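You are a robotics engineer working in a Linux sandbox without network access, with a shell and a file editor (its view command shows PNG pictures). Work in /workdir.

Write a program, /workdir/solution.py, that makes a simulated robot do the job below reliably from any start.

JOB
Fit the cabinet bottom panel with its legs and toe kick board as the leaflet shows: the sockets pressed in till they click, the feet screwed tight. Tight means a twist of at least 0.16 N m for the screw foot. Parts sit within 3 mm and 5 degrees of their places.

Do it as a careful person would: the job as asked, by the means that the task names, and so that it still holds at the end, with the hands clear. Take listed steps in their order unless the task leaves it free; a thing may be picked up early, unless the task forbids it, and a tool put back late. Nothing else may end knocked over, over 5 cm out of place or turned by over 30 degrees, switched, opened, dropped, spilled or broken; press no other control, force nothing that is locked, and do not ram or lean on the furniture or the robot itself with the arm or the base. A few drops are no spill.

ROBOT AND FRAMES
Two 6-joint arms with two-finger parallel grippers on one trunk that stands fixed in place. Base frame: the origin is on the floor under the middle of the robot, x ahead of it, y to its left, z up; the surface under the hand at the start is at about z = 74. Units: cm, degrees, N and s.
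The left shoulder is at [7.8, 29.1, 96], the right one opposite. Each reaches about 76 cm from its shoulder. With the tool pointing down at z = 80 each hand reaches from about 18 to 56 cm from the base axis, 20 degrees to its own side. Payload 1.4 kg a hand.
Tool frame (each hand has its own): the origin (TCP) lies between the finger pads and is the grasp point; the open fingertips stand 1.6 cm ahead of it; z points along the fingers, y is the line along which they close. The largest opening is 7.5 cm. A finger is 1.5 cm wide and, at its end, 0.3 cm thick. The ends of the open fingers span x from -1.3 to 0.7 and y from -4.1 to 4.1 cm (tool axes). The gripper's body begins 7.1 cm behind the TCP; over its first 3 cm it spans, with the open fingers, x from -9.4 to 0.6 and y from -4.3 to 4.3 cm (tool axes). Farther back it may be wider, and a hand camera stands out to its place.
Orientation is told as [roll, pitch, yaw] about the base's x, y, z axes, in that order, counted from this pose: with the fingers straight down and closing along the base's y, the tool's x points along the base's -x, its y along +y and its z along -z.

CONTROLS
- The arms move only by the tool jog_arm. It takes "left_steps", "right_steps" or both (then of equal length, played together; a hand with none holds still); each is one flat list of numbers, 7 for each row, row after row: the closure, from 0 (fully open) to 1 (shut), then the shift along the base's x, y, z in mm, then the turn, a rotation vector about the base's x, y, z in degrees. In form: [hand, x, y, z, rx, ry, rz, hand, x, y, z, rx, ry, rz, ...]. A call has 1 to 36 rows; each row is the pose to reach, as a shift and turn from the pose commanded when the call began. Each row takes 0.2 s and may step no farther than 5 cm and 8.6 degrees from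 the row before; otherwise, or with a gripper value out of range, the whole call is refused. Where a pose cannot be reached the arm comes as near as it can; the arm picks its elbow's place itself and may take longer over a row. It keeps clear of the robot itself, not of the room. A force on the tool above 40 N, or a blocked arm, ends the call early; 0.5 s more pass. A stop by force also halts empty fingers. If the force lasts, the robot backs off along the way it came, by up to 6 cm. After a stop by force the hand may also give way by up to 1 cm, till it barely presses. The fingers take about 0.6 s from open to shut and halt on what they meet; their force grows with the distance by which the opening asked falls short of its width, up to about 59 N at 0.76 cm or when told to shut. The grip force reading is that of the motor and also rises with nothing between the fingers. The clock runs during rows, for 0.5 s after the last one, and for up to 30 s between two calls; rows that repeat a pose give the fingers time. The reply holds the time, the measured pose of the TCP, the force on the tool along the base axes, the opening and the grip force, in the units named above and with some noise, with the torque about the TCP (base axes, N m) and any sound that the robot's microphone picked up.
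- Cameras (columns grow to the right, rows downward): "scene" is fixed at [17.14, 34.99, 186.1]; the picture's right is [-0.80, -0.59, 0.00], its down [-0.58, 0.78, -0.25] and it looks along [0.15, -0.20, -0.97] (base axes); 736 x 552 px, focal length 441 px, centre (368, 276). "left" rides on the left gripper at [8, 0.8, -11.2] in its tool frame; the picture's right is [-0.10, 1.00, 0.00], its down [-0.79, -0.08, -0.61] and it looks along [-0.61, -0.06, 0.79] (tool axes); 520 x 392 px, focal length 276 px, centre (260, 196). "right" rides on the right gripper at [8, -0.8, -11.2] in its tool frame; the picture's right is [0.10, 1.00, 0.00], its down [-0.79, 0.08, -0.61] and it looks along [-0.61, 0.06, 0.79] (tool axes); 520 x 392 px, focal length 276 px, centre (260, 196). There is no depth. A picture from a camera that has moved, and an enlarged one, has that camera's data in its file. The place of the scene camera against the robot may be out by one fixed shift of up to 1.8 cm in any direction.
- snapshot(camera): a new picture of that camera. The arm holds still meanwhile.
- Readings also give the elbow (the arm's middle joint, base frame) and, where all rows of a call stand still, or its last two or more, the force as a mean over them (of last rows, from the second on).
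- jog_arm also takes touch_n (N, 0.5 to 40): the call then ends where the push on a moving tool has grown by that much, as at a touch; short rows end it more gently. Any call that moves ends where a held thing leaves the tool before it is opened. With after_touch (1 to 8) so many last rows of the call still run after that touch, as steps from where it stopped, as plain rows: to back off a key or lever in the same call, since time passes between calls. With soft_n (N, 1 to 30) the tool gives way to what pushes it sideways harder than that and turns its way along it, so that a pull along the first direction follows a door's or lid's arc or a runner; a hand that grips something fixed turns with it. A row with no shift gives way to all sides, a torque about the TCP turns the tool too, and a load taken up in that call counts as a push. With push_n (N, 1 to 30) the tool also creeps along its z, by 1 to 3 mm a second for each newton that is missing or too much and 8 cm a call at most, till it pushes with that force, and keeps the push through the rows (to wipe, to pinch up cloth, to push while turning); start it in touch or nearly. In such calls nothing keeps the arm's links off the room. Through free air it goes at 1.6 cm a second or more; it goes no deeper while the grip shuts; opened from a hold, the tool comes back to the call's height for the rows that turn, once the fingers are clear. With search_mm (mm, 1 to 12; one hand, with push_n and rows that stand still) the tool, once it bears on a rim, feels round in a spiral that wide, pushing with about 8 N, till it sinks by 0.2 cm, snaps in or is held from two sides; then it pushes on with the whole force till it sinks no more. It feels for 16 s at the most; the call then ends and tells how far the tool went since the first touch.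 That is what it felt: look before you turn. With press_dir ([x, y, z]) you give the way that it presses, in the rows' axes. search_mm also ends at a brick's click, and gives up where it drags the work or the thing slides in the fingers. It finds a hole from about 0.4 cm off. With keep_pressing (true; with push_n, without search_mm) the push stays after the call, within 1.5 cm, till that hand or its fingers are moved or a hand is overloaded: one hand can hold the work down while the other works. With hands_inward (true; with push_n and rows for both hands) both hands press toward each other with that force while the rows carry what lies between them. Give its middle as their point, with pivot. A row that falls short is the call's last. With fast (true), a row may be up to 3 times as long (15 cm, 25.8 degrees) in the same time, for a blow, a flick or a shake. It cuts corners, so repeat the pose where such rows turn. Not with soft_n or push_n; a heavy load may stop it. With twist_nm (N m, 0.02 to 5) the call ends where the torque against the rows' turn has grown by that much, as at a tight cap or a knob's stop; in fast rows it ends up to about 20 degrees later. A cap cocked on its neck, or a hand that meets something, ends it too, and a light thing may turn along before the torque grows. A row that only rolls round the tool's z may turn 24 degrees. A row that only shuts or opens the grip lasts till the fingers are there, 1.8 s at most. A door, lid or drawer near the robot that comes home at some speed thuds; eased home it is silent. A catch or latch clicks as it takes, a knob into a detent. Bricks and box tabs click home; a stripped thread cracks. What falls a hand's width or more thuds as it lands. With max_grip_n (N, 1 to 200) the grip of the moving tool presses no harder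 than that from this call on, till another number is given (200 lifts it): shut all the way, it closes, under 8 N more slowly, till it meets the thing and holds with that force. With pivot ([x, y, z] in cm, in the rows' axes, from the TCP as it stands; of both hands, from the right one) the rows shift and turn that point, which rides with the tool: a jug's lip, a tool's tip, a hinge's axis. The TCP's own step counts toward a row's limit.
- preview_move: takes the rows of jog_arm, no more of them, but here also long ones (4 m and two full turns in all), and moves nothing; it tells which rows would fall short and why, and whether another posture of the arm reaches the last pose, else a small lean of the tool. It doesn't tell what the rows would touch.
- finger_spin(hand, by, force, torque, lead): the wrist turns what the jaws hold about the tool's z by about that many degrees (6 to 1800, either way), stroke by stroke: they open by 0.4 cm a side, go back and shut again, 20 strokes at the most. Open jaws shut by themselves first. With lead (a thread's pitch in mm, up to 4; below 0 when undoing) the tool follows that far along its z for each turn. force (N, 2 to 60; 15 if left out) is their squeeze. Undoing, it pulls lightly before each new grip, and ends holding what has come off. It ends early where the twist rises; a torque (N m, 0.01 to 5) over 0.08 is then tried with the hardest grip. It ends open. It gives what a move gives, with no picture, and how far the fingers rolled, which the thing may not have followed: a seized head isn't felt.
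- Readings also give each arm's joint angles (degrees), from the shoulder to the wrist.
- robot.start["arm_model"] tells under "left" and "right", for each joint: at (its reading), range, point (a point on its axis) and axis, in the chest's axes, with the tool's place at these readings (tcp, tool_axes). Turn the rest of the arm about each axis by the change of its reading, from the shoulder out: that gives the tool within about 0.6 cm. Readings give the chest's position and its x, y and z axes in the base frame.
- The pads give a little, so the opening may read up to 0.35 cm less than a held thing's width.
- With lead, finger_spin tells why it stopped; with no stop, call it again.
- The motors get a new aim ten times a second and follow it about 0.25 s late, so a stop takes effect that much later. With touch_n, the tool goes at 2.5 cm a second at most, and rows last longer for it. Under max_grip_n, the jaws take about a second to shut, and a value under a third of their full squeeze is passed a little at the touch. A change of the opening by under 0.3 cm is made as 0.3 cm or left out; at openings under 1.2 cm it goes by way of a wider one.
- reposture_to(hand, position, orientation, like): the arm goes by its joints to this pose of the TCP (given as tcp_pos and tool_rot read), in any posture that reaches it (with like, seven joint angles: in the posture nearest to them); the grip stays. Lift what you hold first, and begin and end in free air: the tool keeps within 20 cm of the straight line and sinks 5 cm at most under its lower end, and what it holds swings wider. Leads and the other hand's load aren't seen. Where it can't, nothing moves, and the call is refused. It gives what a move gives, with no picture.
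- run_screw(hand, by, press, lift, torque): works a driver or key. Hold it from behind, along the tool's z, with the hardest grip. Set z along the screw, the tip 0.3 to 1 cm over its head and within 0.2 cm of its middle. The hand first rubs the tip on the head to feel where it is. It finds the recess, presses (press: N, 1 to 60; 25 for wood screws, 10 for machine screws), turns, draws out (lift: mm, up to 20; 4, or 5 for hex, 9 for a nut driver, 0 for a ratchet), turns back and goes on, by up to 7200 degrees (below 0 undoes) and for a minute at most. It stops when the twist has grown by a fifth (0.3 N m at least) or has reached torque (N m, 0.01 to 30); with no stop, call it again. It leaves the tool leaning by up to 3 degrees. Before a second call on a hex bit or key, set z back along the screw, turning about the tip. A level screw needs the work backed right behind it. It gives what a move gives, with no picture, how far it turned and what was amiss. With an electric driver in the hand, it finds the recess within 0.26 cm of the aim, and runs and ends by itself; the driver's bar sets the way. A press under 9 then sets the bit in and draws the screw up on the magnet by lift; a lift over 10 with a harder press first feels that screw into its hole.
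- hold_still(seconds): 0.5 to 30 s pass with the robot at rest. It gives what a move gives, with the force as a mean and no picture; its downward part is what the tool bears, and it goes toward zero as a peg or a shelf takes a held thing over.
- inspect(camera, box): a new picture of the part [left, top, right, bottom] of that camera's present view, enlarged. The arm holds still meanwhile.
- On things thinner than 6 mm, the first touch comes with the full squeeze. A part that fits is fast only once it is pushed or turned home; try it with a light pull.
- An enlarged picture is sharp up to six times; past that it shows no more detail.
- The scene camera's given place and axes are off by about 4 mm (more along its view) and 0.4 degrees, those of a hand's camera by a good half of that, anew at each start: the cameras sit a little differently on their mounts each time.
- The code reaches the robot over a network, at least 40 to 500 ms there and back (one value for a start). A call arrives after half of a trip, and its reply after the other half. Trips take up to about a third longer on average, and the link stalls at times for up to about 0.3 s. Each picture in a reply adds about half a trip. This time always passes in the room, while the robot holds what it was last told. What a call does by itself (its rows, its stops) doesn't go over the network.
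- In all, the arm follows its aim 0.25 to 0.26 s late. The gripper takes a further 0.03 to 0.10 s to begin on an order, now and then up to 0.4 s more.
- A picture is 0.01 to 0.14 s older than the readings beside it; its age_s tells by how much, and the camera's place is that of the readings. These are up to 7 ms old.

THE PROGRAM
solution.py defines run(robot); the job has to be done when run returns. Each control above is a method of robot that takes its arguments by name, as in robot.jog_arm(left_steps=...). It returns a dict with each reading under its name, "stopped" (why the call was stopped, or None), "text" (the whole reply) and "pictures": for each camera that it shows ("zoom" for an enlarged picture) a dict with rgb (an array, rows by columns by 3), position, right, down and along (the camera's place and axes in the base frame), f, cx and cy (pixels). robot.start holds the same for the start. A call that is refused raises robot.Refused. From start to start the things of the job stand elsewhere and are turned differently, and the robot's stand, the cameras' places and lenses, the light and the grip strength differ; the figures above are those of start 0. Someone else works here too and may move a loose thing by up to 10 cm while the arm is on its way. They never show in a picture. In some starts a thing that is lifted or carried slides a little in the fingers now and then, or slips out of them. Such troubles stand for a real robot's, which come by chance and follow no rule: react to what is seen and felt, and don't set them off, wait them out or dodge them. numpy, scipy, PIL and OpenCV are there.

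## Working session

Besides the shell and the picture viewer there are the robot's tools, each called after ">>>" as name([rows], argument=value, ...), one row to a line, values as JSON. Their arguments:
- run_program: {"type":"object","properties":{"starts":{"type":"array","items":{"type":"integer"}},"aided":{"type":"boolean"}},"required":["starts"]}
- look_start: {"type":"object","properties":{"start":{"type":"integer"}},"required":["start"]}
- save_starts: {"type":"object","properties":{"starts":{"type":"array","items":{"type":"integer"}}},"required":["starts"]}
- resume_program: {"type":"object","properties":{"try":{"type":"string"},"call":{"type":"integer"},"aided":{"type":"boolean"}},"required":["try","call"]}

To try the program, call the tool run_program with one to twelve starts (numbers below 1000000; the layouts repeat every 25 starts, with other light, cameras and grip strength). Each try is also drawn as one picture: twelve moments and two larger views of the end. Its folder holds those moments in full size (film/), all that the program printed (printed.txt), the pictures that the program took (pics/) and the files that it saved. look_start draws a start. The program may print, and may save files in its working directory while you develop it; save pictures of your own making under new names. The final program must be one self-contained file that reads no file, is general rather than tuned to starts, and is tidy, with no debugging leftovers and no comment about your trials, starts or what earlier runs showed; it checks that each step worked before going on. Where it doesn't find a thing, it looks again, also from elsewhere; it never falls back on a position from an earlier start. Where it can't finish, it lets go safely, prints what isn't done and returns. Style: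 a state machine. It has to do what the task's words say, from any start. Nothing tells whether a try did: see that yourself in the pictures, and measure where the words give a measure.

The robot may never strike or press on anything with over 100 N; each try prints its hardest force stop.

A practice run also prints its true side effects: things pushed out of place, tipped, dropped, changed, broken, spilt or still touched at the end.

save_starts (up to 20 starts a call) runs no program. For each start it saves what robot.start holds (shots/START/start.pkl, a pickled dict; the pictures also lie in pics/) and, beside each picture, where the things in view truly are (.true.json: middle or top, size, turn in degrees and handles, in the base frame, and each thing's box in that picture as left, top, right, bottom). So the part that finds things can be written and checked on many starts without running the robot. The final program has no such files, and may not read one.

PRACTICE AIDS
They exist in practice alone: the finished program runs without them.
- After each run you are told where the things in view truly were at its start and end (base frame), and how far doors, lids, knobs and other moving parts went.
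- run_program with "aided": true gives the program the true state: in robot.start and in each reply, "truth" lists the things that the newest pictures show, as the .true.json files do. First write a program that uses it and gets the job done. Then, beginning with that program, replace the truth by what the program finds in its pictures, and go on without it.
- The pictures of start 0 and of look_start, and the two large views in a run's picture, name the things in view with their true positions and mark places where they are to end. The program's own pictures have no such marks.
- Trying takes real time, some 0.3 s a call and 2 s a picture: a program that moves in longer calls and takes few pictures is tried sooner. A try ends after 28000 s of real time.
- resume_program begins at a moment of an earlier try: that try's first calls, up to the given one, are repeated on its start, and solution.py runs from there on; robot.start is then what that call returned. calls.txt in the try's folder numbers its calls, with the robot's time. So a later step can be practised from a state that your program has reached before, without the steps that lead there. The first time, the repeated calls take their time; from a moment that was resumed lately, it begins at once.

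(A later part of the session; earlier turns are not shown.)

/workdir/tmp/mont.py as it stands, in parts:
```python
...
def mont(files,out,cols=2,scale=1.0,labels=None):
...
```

```bash
cd /workdir; cat runs/010_start1/out.txt; ls runs/010_start1/pics | grep png | tr '\n' ' '; cat > tmp/grid.py <<'E'
import cv2,sys,numpy as np
sys.path.insert(0,'tmp'); from mont import mont
ims=[]
for f in sys.argv[3:]:
    i=cv2.imread(f); i=(255*(i/255.)**.6).astype('uint8'); k=float(sys.argv[2]); i=cv2.resize(i,None,fx=k,fy=k,interpolation=cv2.INTER_CUBIC)
    for x in range(0,int(i.shape[1]/k),20):
        for y in range(0,int(i.shape[0]/k),20):
            cv2.circle(i,(int(x*k),int(y*k)),2 if x%100==0 and y%100==0 else 0,(0,0,255) if x%100 or y%100 else (0,255,0),-1)
    ims.append(i)
mont(ims,sys.argv[1],2,1,[f[-14:] for f in sys.argv[3:]])
E
f=($(ls runs/010_start1/pics/*.png | tail -n +5)); python3 tmp/grid.py tmp/m1.png 1.5 ${f[0]} ${f[2]} ${f[13]} ${f[15]}
```

```text
000_left.png 000_right.png 000_scene.png 006_scene.png cat: runs/010_start1/out.txt: No such file or directory
Traceback (most recent call last):
  File "/workdir/tmp/grid.py", line 10, in <module>
    mont(ims,sys.argv[1],2,1,[f[-14:] for f in sys.argv[3:]])
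    ~~~~^^^^^^^^^^^^^^^^^^^^^^^^^^^^^^^^^^^^^^^^^^^^^^^^^^^^^
  File "/workdir/tmp/mont.py", line 5, in mont
    h=max(i.shape[0] for i in ims);w=max(i.shape[1] for i in ims)
ValueError: max() iterable argument is empty
```

View /workdir/tmp/m1.png

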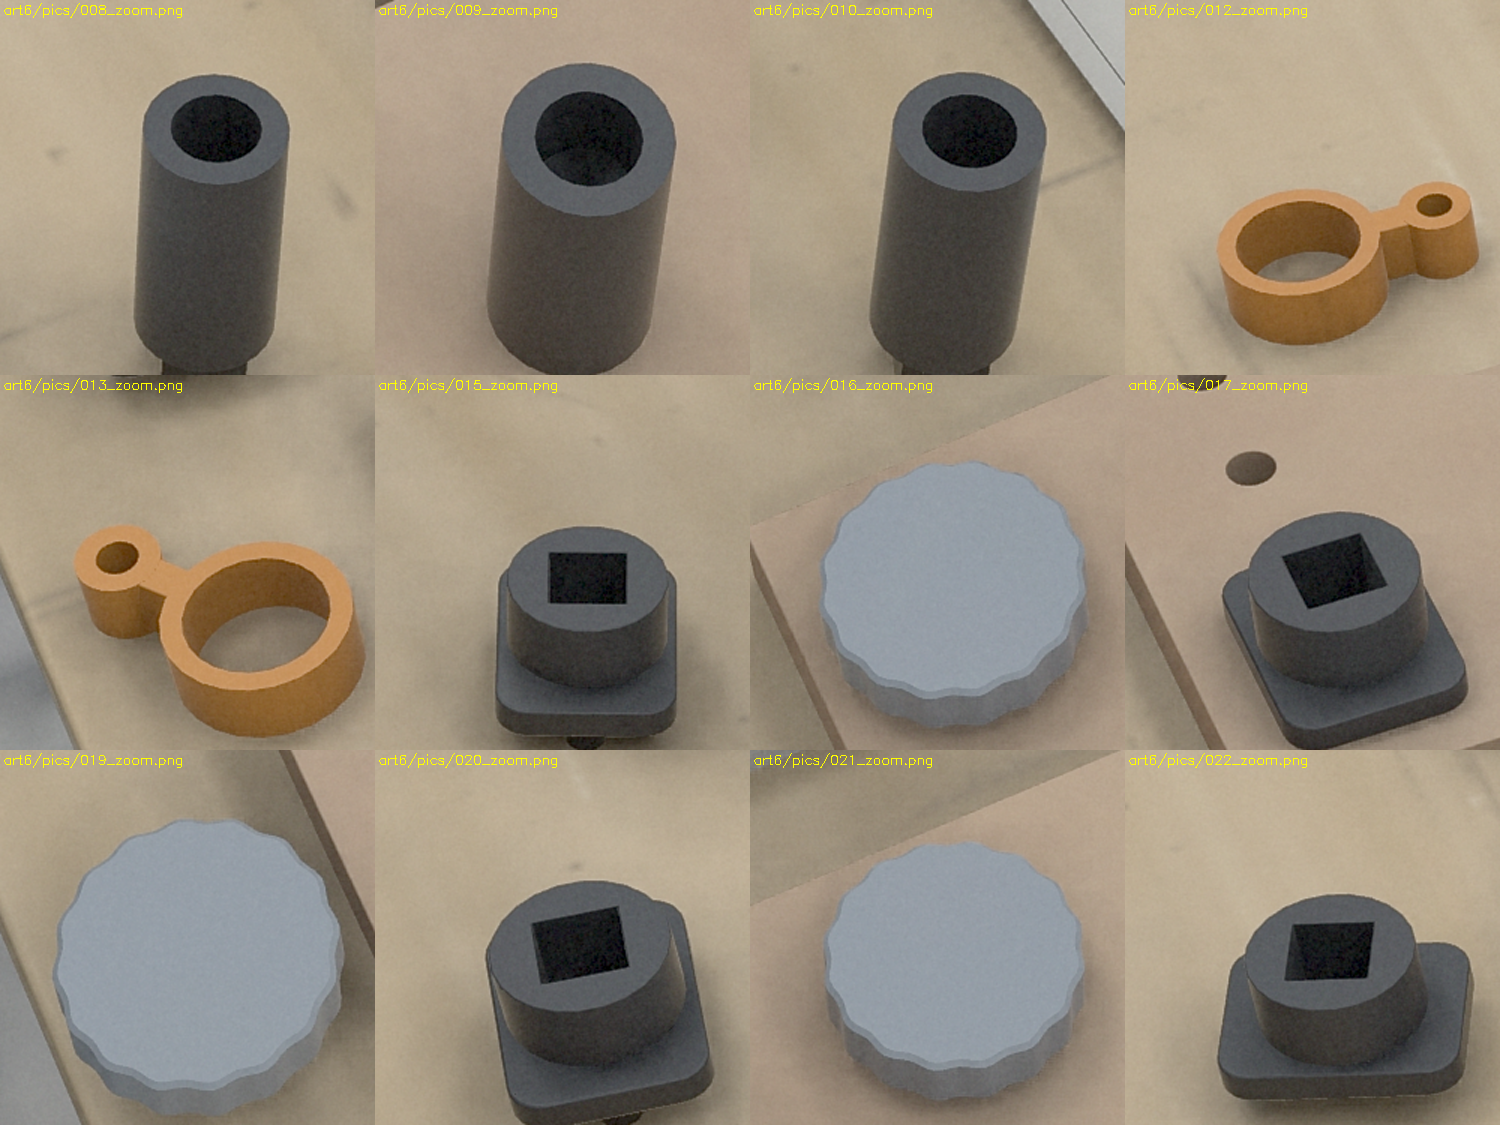

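```bash
cd /workdir && ls -la . dev tmp runs && cat dev/base0.py
```

```text
.:
total 40
drwxr-xr-x  8 agent agent 4096 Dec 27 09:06 .
drwxr-xr-x 22 root  root  4096 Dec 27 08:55 ..
drwxr-xr-x  2 agent agent 4096 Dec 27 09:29 dev
drwxr-xr-x  2 agent agent 4096 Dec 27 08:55 pics
drwxr-xr-x 16 agent agent 4096 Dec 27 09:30 runs
drwxr-xr-x 22 agent agent 4096 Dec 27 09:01 shots
-rw-r--r--  1 agent agent 6310 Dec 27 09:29 solution.py
drwxr-xr-x  3 agent agent 4096 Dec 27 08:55 start0
drwxr-xr-x  2 agent agent 4096 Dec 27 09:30 tmp

dev:
total 56
drwxr-xr-x 2 agent agent 4096 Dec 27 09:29 .
drwxr-xr-x 8 agent agent 4096 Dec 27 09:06 ..
-rw-r--r-- 1 agent agent 5628 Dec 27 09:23 base0.py
-rw-r--r-- 1 agent agent 3441 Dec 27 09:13 cal1.py
-rw-r--r-- 1 agent agent 1987 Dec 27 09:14 cal2.py
-rw-r--r-- 1 agent agent  889 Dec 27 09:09 e1.py
-rw-r--r-- 1 agent agent 1614 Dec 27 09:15 e2.py
-rw-r--r-- 1 agent agent 1872 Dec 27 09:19 e3.py
-rw-r--r-- 1 agent agent 1165 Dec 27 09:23 e4.py
-rw-r--r-- 1 agent agent  682 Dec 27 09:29 e5.py
-rw-r--r-- 1 agent agent  829 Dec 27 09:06 kin0.py
-rw-r--r-- 1 agent agent 1572 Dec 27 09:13 m_panel.py
-rw-r--r-- 1 agent agent  442 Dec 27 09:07 t_ik.py

runs:
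total 64
drwxr-xr-x 16 agent agent 4096 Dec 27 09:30 .
drwxr-xr-x  8 agent agent 4096 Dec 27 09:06 ..
drwxr-xr-x  3 agent agent 4096 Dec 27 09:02 002_start1
drwxr-xr-x  4 agent agent 4096 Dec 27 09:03 003_start1
drwxr-xr-x  4 agent agent 4096 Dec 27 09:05 004_start1
drwxr-xr-x  4 agent agent 4096 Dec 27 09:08 005_start0
drwxr-xr-x  4 agent agent 4096 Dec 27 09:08 005_start1
drwxr-xr-x  4 agent agent 4096 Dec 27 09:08 005_start16
drwxr-xr-x  4 agent agent 4096 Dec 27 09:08 005_start6
drwxr-xr-x  4 agent agent 4096 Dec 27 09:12 006_start0
drwxr-xr-x  4 agent agent 4096 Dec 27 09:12 006_start1
drwxr-xr-x  4 agent agent 4096 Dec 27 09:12 006_start6
drwxr-xr-x  4 agent agent 4096 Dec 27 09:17 007_start0
drwxr-xr-x  4 agent agent 4096 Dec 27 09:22 008_start0
drwxr-xr-x  4 agent agent 4096 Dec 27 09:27 009_start1
drwxr-xr-x  4 agent agent 4096 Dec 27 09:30 010_start1

tmp:
total 4544
drwxr-xr-x 2 agent agent    4096 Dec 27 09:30 .
drwxr-xr-x 8 agent agent    4096 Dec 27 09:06 ..
-rw-r--r-- 1 agent agent  256214 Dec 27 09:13 cal1.pkl
-rw-r--r-- 1 agent agent     339 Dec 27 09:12 crop.py
-rw-r--r-- 1 agent agent     541 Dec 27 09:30 grid.py
-rw-r--r-- 1 agent agent     668 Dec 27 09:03 lst.py
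-rw-r--r-- 1 agent agent 1932161 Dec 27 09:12 m1.png
-rw-r--r-- 1 agent agent 2436289 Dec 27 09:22 m2.png
-rw-r--r-- 1 agent agent     794 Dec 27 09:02 mont.py
import numpy as np, pickle, time
from scipy.spatial.transform import Rotation as Rot
np.set_printoptions(precision=2,suppress=True,linewidth=170)
R0=np.diag([-1.,1,-1])
def rv(v): return Rot.from_rotvec(np.radians(v)).as_matrix()
def vr(R): return np.degrees(Rot.from_matrix(R).as_rotvec())
def Rz(a): return rv([0,0,a])
def Ry(a): return rv([0,a,0])
def Rx(a): return rv([a,0,0])
def tool(yaw=0,tilt=0,roll=0):
    "tilt>0: fingers point outward"
    return Rz(yaw)@Ry(-tilt)@Rx(roll)@R0
def rpy(R): return Rot.from_matrix(R@R0).as_euler('xyz',degrees=True)
SIDE={'left':1,'right':-1}
LO=np.array([-148,-88,2,-88,2,-118.]);HI=np.array([173,118,175,88,178,118.])
def ik(h,p,R):
    s=SIDE[h]
    W=p-R@np.array([4.4,0,16.63])-np.array([6,30*s,96])
    az=np.arctan2(W[1],W[0]); u=np.array([np.cos(az),np.sin(az),0]); n=np.array([-u[1],u[0],0])
    z=R[:,2]
    d=np.array([z@u,z[2]]); d/=np.linalg.norm(d)
    P=np.array([W@u-2,W[2]])-7.4*d
    L1,L2=26.4,np.hypot(24.5,6); r=np.linalg.norm(P)
    if r>L1+L2-1e-6: return None
    a=np.arccos(np.clip((L1*L1+r*r-L2*L2)/(2*L1*r),-1,1)); b=np.arccos(np.clip((L1*L1+L2*L2-r*r)/(2*L1*L2),-1,1))
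    q2=np.pi/2-np.arctan2(P[1],P[0])-a
    q4=np.pi-b+np.arctan2(6,24.5)
    q5=np.arctan2(d[0],d[1])%(2*np.pi)-q2-q4
    d3=d[0]*u+np.array([0,0,d[1]]); a6=np.cross(d3,n)
    q6=np.arcsin(np.clip(z@n,-1,1))
    x=-R[:,0]; q7=np.arctan2(-np.cross(a6,x)@z,a6@x)
    return np.degrees([-s*az,q2,q4,q5,np.pi/2+s*q6,s*q7])
def margin(h,p,R):
    q=ik(h,np.array(p,float),R)
    if q is None: return -99
    m=np.minimum(q-LO,HI-q); m[2]=min(m[2],q[2]-13.8)
    return m.min()
class Bot:
    def __init__(s,robot):
        s.r=robot; s.st=dict(robot.start); s.grip={'left':0.,'right':0.}; s.log=[]; s.n=0
    def call(s,name,**k):
        s.n+=1
        r=getattr(s.r,name)(**k)
        s.st.update({a:b for a,b in r.items() if a not in('pictures',)})
        s.log.append((s.n,name,k,{a:(b if a!='pictures' else {c:{x:y for x,y in p.items() if x!='rgb'} for c,p in b.items()}) for a,b in r.items()}))
        return r
    def save(s): pickle.dump(s.log,open('log.pkl','wb'))
    def pose(s,h):
        return np.array(s.st[h+'_tcp_pos']),Rot.from_euler('xyz',s.st[h+'_tool_rot'],degrees=True).as_matrix()@R0
    def rows(s,h,dp,w,n=None,g=None,step=3.5):
        n=n or int(max(1,np.ceil(np.linalg.norm(dp)/step),np.ceil(np.linalg.norm(w)/8)))
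        g=s.grip[h] if g is None else g
        s.grip[h]=g
        return [float(x) for i in range(1,n+1) for x in [g,*(np.array(dp)*10*i/n),*(np.array(w)*i/n)]]
    def jog(s,h,dp=(0,0,0),w=(0,0,0),n=None,g=None,step=3.5,**k):
        return s.call('jog_arm',**{h+'_steps':s.rows(h,dp,w,n,g,step)},**k)
    def go(s,h,p,R,it=1,**k):
        for i in range(it):
            p0,Ra=s.pose(h)
            r=s.jog(h,np.array(p)-p0,vr(R@Ra.T),**k)
        return r
    def rep(s,h,p,R):
        return s.call('reposture_to',hand=h,position=[float(x) for x in p],orientation=[float(x) for x in rpy(R)])
    def park(s,h):
        p,R=s.pose(h)
        if p[2]<97: s.jog(h,[0,0,98-p[2]])
        s.rep(h,[8,SIDE[h]*55,100],tool(SIDE[h]*85))
    def snap(s,c): return s.call('snapshot',camera=c)['pictures'][c]
    def zoom(s,c,box): return s.call('inspect',camera=c,box=[int(b) for b in box])['pictures']['zoom']
    def show(s,h,r,tag=''):
        print(s.n,tag,'t',r.get('time_s'),'p',r[h+'_tcp_pos'],r[h+'_tool_rot'],'F',r[h+'_contact_force'],r.get(h+'_mean force'),'T',r[h+'_wrist_torque'],'g',r[h+'_grip_width'],r[h+'_grip_force'],'stop',r['stopped'],{k:v for k,v in r.items() if not k.startswith(('left_','right_','chest','text','time_s','stopped','pictures','truth','left joints','right joints'))},flush=True)
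def proj(pic,P):
    d=np.array(P,float)-pic['position']
    z=d@pic['along']
    return np.stack([pic['cx']+pic['f']*(d@pic['right'])/z,pic['cy']+pic['f']*(d@pic['down'])/z],-1)
def zoom_at(b,cam,pic,P,k=6):
    h,w=pic['rgb'].shape[:2]
    u,v=proj(pic,P); a=w/k/2; c=h/k/2
    u=np.clip(u,a,w-a); v=np.clip(v,c,h-c)
    return b.zoom(cam,[u-a,v-c,u+a,v+c])
import cv2
_LOG=None
def print(*a,**k):
    global _LOG
    import builtins,os
    if os.path.exists('dev'): return builtins.print(*a,**k)
    if _LOG is None: _LOG=open('out.txt','w')
    builtins.print(*a,file=_LOG,flush=True)
def ortho(pic,z,x0=12,x1=85,y0=-75,y1=85,res=.25):
    X,Y=np.meshgrid(np.arange(x1,x0,-res),np.arange(y1,y0,-res),indexing='ij')
    uv=proj(pic,np.stack([X,Y,X*0+z],-1)).astype(np.float32)-.5
    return cv2.remap(pic['rgb'],uv[...,0],uv[...,1],cv2.INTER_LINEAR),X,Y
def panel_rough(sc):
    im,X,Y=ortho(sc,75.8); im=im.astype(float)+1
    s=(im[...,2]/im[...,0]>.85)*im.mean(-1)*(X<64)
    f=cv2.blur(s,(110,80)); i=np.unravel_index(f.argmax(),f.shape)
    return np.array([X[i],Y[i],74.9])
def load(f):
    import json
    d=json.load(open(f[:-4]+'.json')); d={k:(np.array(v) if isinstance(v,list) else v) for k,v in d.items()}
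    d['rgb']=cv2.imread(f)[...,::-1].copy(); return d
def back(pic,uv,z):
    uv=np.array(uv,float)
    d=pic['along']+((uv[...,:1]-pic['cx'])*pic['right']+(uv[...,1:]-pic['cy'])*pic['down'])/pic['f']
    return pic['position']+d*((z-pic['position'][2])/d[...,2:])
PT=np.array([[0,0,0],[2,0,0],[2,0,26.4],[26.5,0,32.4],[26.5,0,25],[26.5,0,25]],float)
def chain(h,q):
    s=SIDE[h]; AX=np.array([[0,0,-s],[0,1,0],[0,1,0],[0,1,0],[s,0,0],[0,0,s]],float)
    R=np.eye(3);t=np.array([6,30*s,96.]);pts=[];axs=[]
    for p,ax,a in zip(PT,AX,np.array(q)-[0,0,90,90,90,0]):
        pts.append(R@p+t);axs.append(R@ax);Ri=rv(ax*a);t=t+R@(p-Ri@p);R=R@Ri
    return R@np.array([22.1,0,8.37])+t,R@R0,np.array(pts),np.array(axs)
```

```bash
cd /workdir && cat dev/cal1.py && cat dev/cal2.py && cat dev/e5.py && cat tmp/lst.py
```

```text
exec(open('dev/base0.py').read())
import glob,sys
from scipy.optimize import least_squares
from scipy.ndimage import map_coordinates
HOLES=np.array([[x,s*10.5+d,0] for x in(-4.8,7) for s in(-1,1) for d in(-1.8,1.8)])
def model():
    P=[];N=[];K=[]
    for h in HOLES:
        for a in np.arange(0,6.28,6.283/12):
            n=np.array([np.cos(a),np.sin(a),0]);P.append(h+.54*n);N.append(n);K.append(0)
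    for y in np.arange(-14.5,15,.5):
        for s in(-1,1): P.append([11*s,y,0]);N.append([-s,0,0]);K.append(1)
    for x in np.arange(-10.5,11,.5):
        for s in(-1,1): P.append([x,15*s,0]);N.append([0,-s,0]);K.append(1)
    tri=np.array([[-9.42,0,0],[-6.85,1.8,0],[-6.85,-1.8,0]])
    for i in range(3):
        a,b=tri[i],tri[(i+1)%3];t=(b-a)/np.linalg.norm(b-a);n=np.array([t[1],-t[0],0]);n*=np.sign(n@(a-tri.mean(0)))
        for k in np.linspace(.15,.85,6): P.append(a+(b-a)*k);N.append(n);K.append(2)
    return np.array(P,float),np.array(N,float),np.array(K)
P,N,K=model()
def moved(pic,x,c):
    R=rv(x[3:]);q=dict(pic)
    q['position']=c+x[:3]+R@(pic['position']-c)
    for k in('right','down','along'): q[k]=R@pic[k]
    return q
def fit(pic,Pw,c):
    im=pic['rgb'].astype(float); g=cv2.GaussianBlur(im[...,2],(0,0),.7); gr=cv2.GaussianBlur(im[...,0],(0,0),.7)
    grip=np.zeros(g.shape,'uint8'); 
    x=np.zeros(6)
    for rng,sig in[(30,8),(20,4),(10,2),(5,1),(3,.5),(2,.4)]:
        q=moved(pic,x,c); uv=proj(q,Pw); t=proj(q,Pw+.01*np.cross(N,[0,0,1]))-uv; n=np.stack([t[:,1],-t[:,0]],1); n/=np.linalg.norm(n,axis=1)[:,None]
        n*=np.sign(((proj(q,Pw+.01*N)-uv)*n).sum(1))[:,None]
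        ok=((Pw-q['position'])@q['along']>2)&(uv[:,0]>3)&(uv[:,0]<517)&(uv[:,1]>3)&(uv[:,1]<290)
        s=np.arange(-rng-2,rng+2.1,.5); pts=uv[:,None]+s[None,:,None]*n[:,None]-.5
        pr=map_coordinates(g,[pts[...,1],pts[...,0]],order=1,mode='nearest'); prr=map_coordinates(gr,[pts[...,1],pts[...,0]],order=1,mode='nearest')
        d=(pr[:,5:-3]-pr[:,3:-5]); white=(pr[:,8:]>.8*prr[:,8:])&(pr[:,8:]>.6*np.percentile(g,90)); wood=pr[:,:-8]<.8*prr[:,:-8]
        d=d*white*np.where(K[:,None]>0,wood,1)
        i=(d*np.exp(-.5*(s[4:-4]/rng)**2)).argmax(1); r=np.arange(len(i)); ok&=(d[r,i]>6)&(i>0)&(i<d.shape[1]-1); i=np.clip(i,1,d.shape[1]-2)
        dd=(pr[:,5:-3]-pr[:,3:-5]);a,b,e=dd[r,i-1],dd[r,i],dd[r,i+1]; off=s[4:-4][i]+.5*np.clip(.5*(a-e)/(a-2*b+e-1e-9),-1,1)
        m=uv+off[:,None]*n
        if ok.sum()<20: return None
        f=lambda x:np.r_[((proj(moved(pic,x,c),Pw[ok])-m[ok])*n[ok]).sum(1)/sig,x/[1,1,1,4,4,4]]
        o=least_squares(f,x,loss='cauchy');x=o.x
    res=o.fun[:-6]*sig
    C=np.linalg.inv(o.jac.T@o.jac)
    return x,np.median(abs(res)),(abs(res)<.7).sum(),ok.sum(),np.sqrt(np.diag(C))
if __name__=='__main__':
  out=[]
  for s,c in [(1,(45,5,75.8)),(0,(40,10,75.8))]:
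    log=pickle.load(open(f'runs/006_start{s}/log.pkl','rb'))
    for h in SIDE:
        fs=sorted(glob.glob(f'runs/006_start{s}/pics/*_{h}.png'))[1:]
        L=[log[i-1][3] for i,l in enumerate(log) if l[1]=='snapshot' and l[2]['camera']==h]
        for f,l in zip(fs,L):
            pic=load(f); tcp=np.array(l[h+'_tcp_pos']); r=fit(pic,P+c,tcp)
            if r is None: continue
            q=np.array(l[h+'_joint angles'])[[0,1,3,4,5,6]]
            if r[4][3:].max()<.25 and r[2]>.75*r[3]:
                print(s,h,q.round(0),r[0],'%.2f %d/%d'%r[1:4]); out.append((s,h,l,r))
  pickle.dump(out,open('tmp/cal1.pkl','wb'))
exec(open('dev/base0.py').read())
from scipy.optimize import least_squares
D=pickle.load(open('tmp/cal1.pkl','rb'))
PT=np.array([[0,0,0],[2,0,0],[2,0,26.4],[26.5,0,32.4],[26.5,0,25],[26.5,0,25]],float)
def chain(h,q):
    s=SIDE[h]; AX=np.array([[0,0,-s],[0,1,0],[0,1,0],[0,1,0],[s,0,0],[0,0,s]],float)
    R=np.eye(3);t=np.array([6,30*s,96.]);pts=[];axs=[]
    for p,ax,a in zip(PT,AX,np.array(q)-[0,0,90,90,90,0]):
        pts.append(R@p+t);axs.append(R@ax);Ri=rv(ax*a);t=t+R@(p-Ri@p);R=R@Ri
    return R@np.array([22.1,0,8.37])+t,R@R0,np.array(pts),np.array(axs)
for s in(1,0):
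  for h in SIDE:
    rows=[d for d in D if d[0]==s and d[1]==h and d[3][1]<.17 and d[3][4][3:].max()<.15]
    for mode in range(4):
        A=[];y=[];W=[];prev=None
        for _,_,l,r in rows:
            R=Rot.from_euler('xyz',l[h+'_tool_rot'],degrees=True).as_matrix()@R0
            q=ik(h,np.array(l[h+'_tcp_pos']),R); p,Rr,pts,axs=chain(h,q)
            J=np.r_[np.cross(axs,p-pts).T*np.pi/180,axs.T]
            com=[(pts[1]+pts[2])/2,(pts[2]+pts[3])/2,pts[4],p-R@[4,0,10]];ms=[1.2,.9,.4,.7];first=[1,2,3,5]
            tau=np.array([sum(np.cross(c-pts[j],[0,0,-m*.0981])@axs[j] for c,m,f in zip(com,ms,first) if f>=j) for j in range(6)])
            M=np.block([[R,np.zeros((3,3))],[np.zeros((3,3)),R]])
            if mode==0: a=np.c_[J,M];pri=[2]*6+[.25]*3+[.3]*3
            if mode==1: a=np.c_[J,M,(J*tau)[:,1:5]];pri=[2]*6+[.25]*3+[.3]*3+[.3,.3,1,1]
            if mode==2: a=np.c_[J,M,(J*tau)[:,1:5],np.eye(6)];pri=[2]*6+[.25]*3+[.3]*3+[.3,.3,1,1]+[.5]*6
            if mode==3: a=np.c_[J,M,(J*tau)[:,1:5],np.eye(6)];pri=[2]*6+[1]*3+[3]*3+[.3,.3,1,1]+[.5]*6
            A.append(a);y.append(r[0])
        A=np.array(A);y=np.array(y);w=1/np.array([.1,.1,.1,.3,.3,.3])
        x=np.linalg.lstsq(np.r_[(A*w[:,None]).reshape(-1,A.shape[2]),np.diag(1/np.array(pri))],np.r_[(y*w).ravel(),np.zeros(len(pri))],rcond=None)[0]
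        res=y-A@x
        print(s,h,len(rows),mode,'rms',res.std(0),'x',x)
def run(robot):
    b=Bot(robot); D=[]
    for h in SIDE: b.park(h)
    sc=b.snap('scene'); pc=panel_rough(sc)
    for h in SIDE:
        b.rep(h,np.r_[pc[:2]+[-3,0],83],tool(-10*SIDE[h],-15))
        for g in [0,.4,.8]:
            r=b.jog(h,g=g,n=4); print(h,r[h+'_grip_width']); b.snap(h); b.zoom(h,[173,110,347,241])
        b.jog(h,g=0,n=3); b.park(h)
    b.rep('right',[40,-8,90],tool(0)); b.go('right',[40,-8,90],tool(0),it=2)
    b.rep('left',[42,20,96],tool(-90,58)); pic=b.snap('left'); zoom_at(b,'left',pic,[41,-8,102],2)
    b.rep('right',[40,-8,90],tool(90)); b.go('right',[40,-8,90],tool(90),it=2); pic=b.snap('left'); zoom_at(b,'left',pic,[41,-8,102],2)
    b.save()
import json,glob,pickle
for s in range(20):
    th={}
    for c in ['scene','left','right']:
        for t in json.load(open(f'shots/{s}/pics/000_{c}.true.json'))['things']:
            th[(t['name'],tuple(t['centre']))]=t
    d=pickle.load(open(f'shots/{s}/start.pkl','rb'))
    p=d['pictures']['scene']
    print('== start',s,'cam',p['position'],p['along'],p['f'],'L',d['left_tcp_pos'],'R',d['right_tcp_pos'],d['chest position'], d['pictures']['left']['f'])
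    for k in sorted(th):
        t=th[k]
        print('   ',t['name'],t['centre'],t['size'],t['yaw'],t['tilt'],{a:b for a,b in t.items() if a not in('name','centre','size','yaw','tilt','box','foot_top_z')})
```

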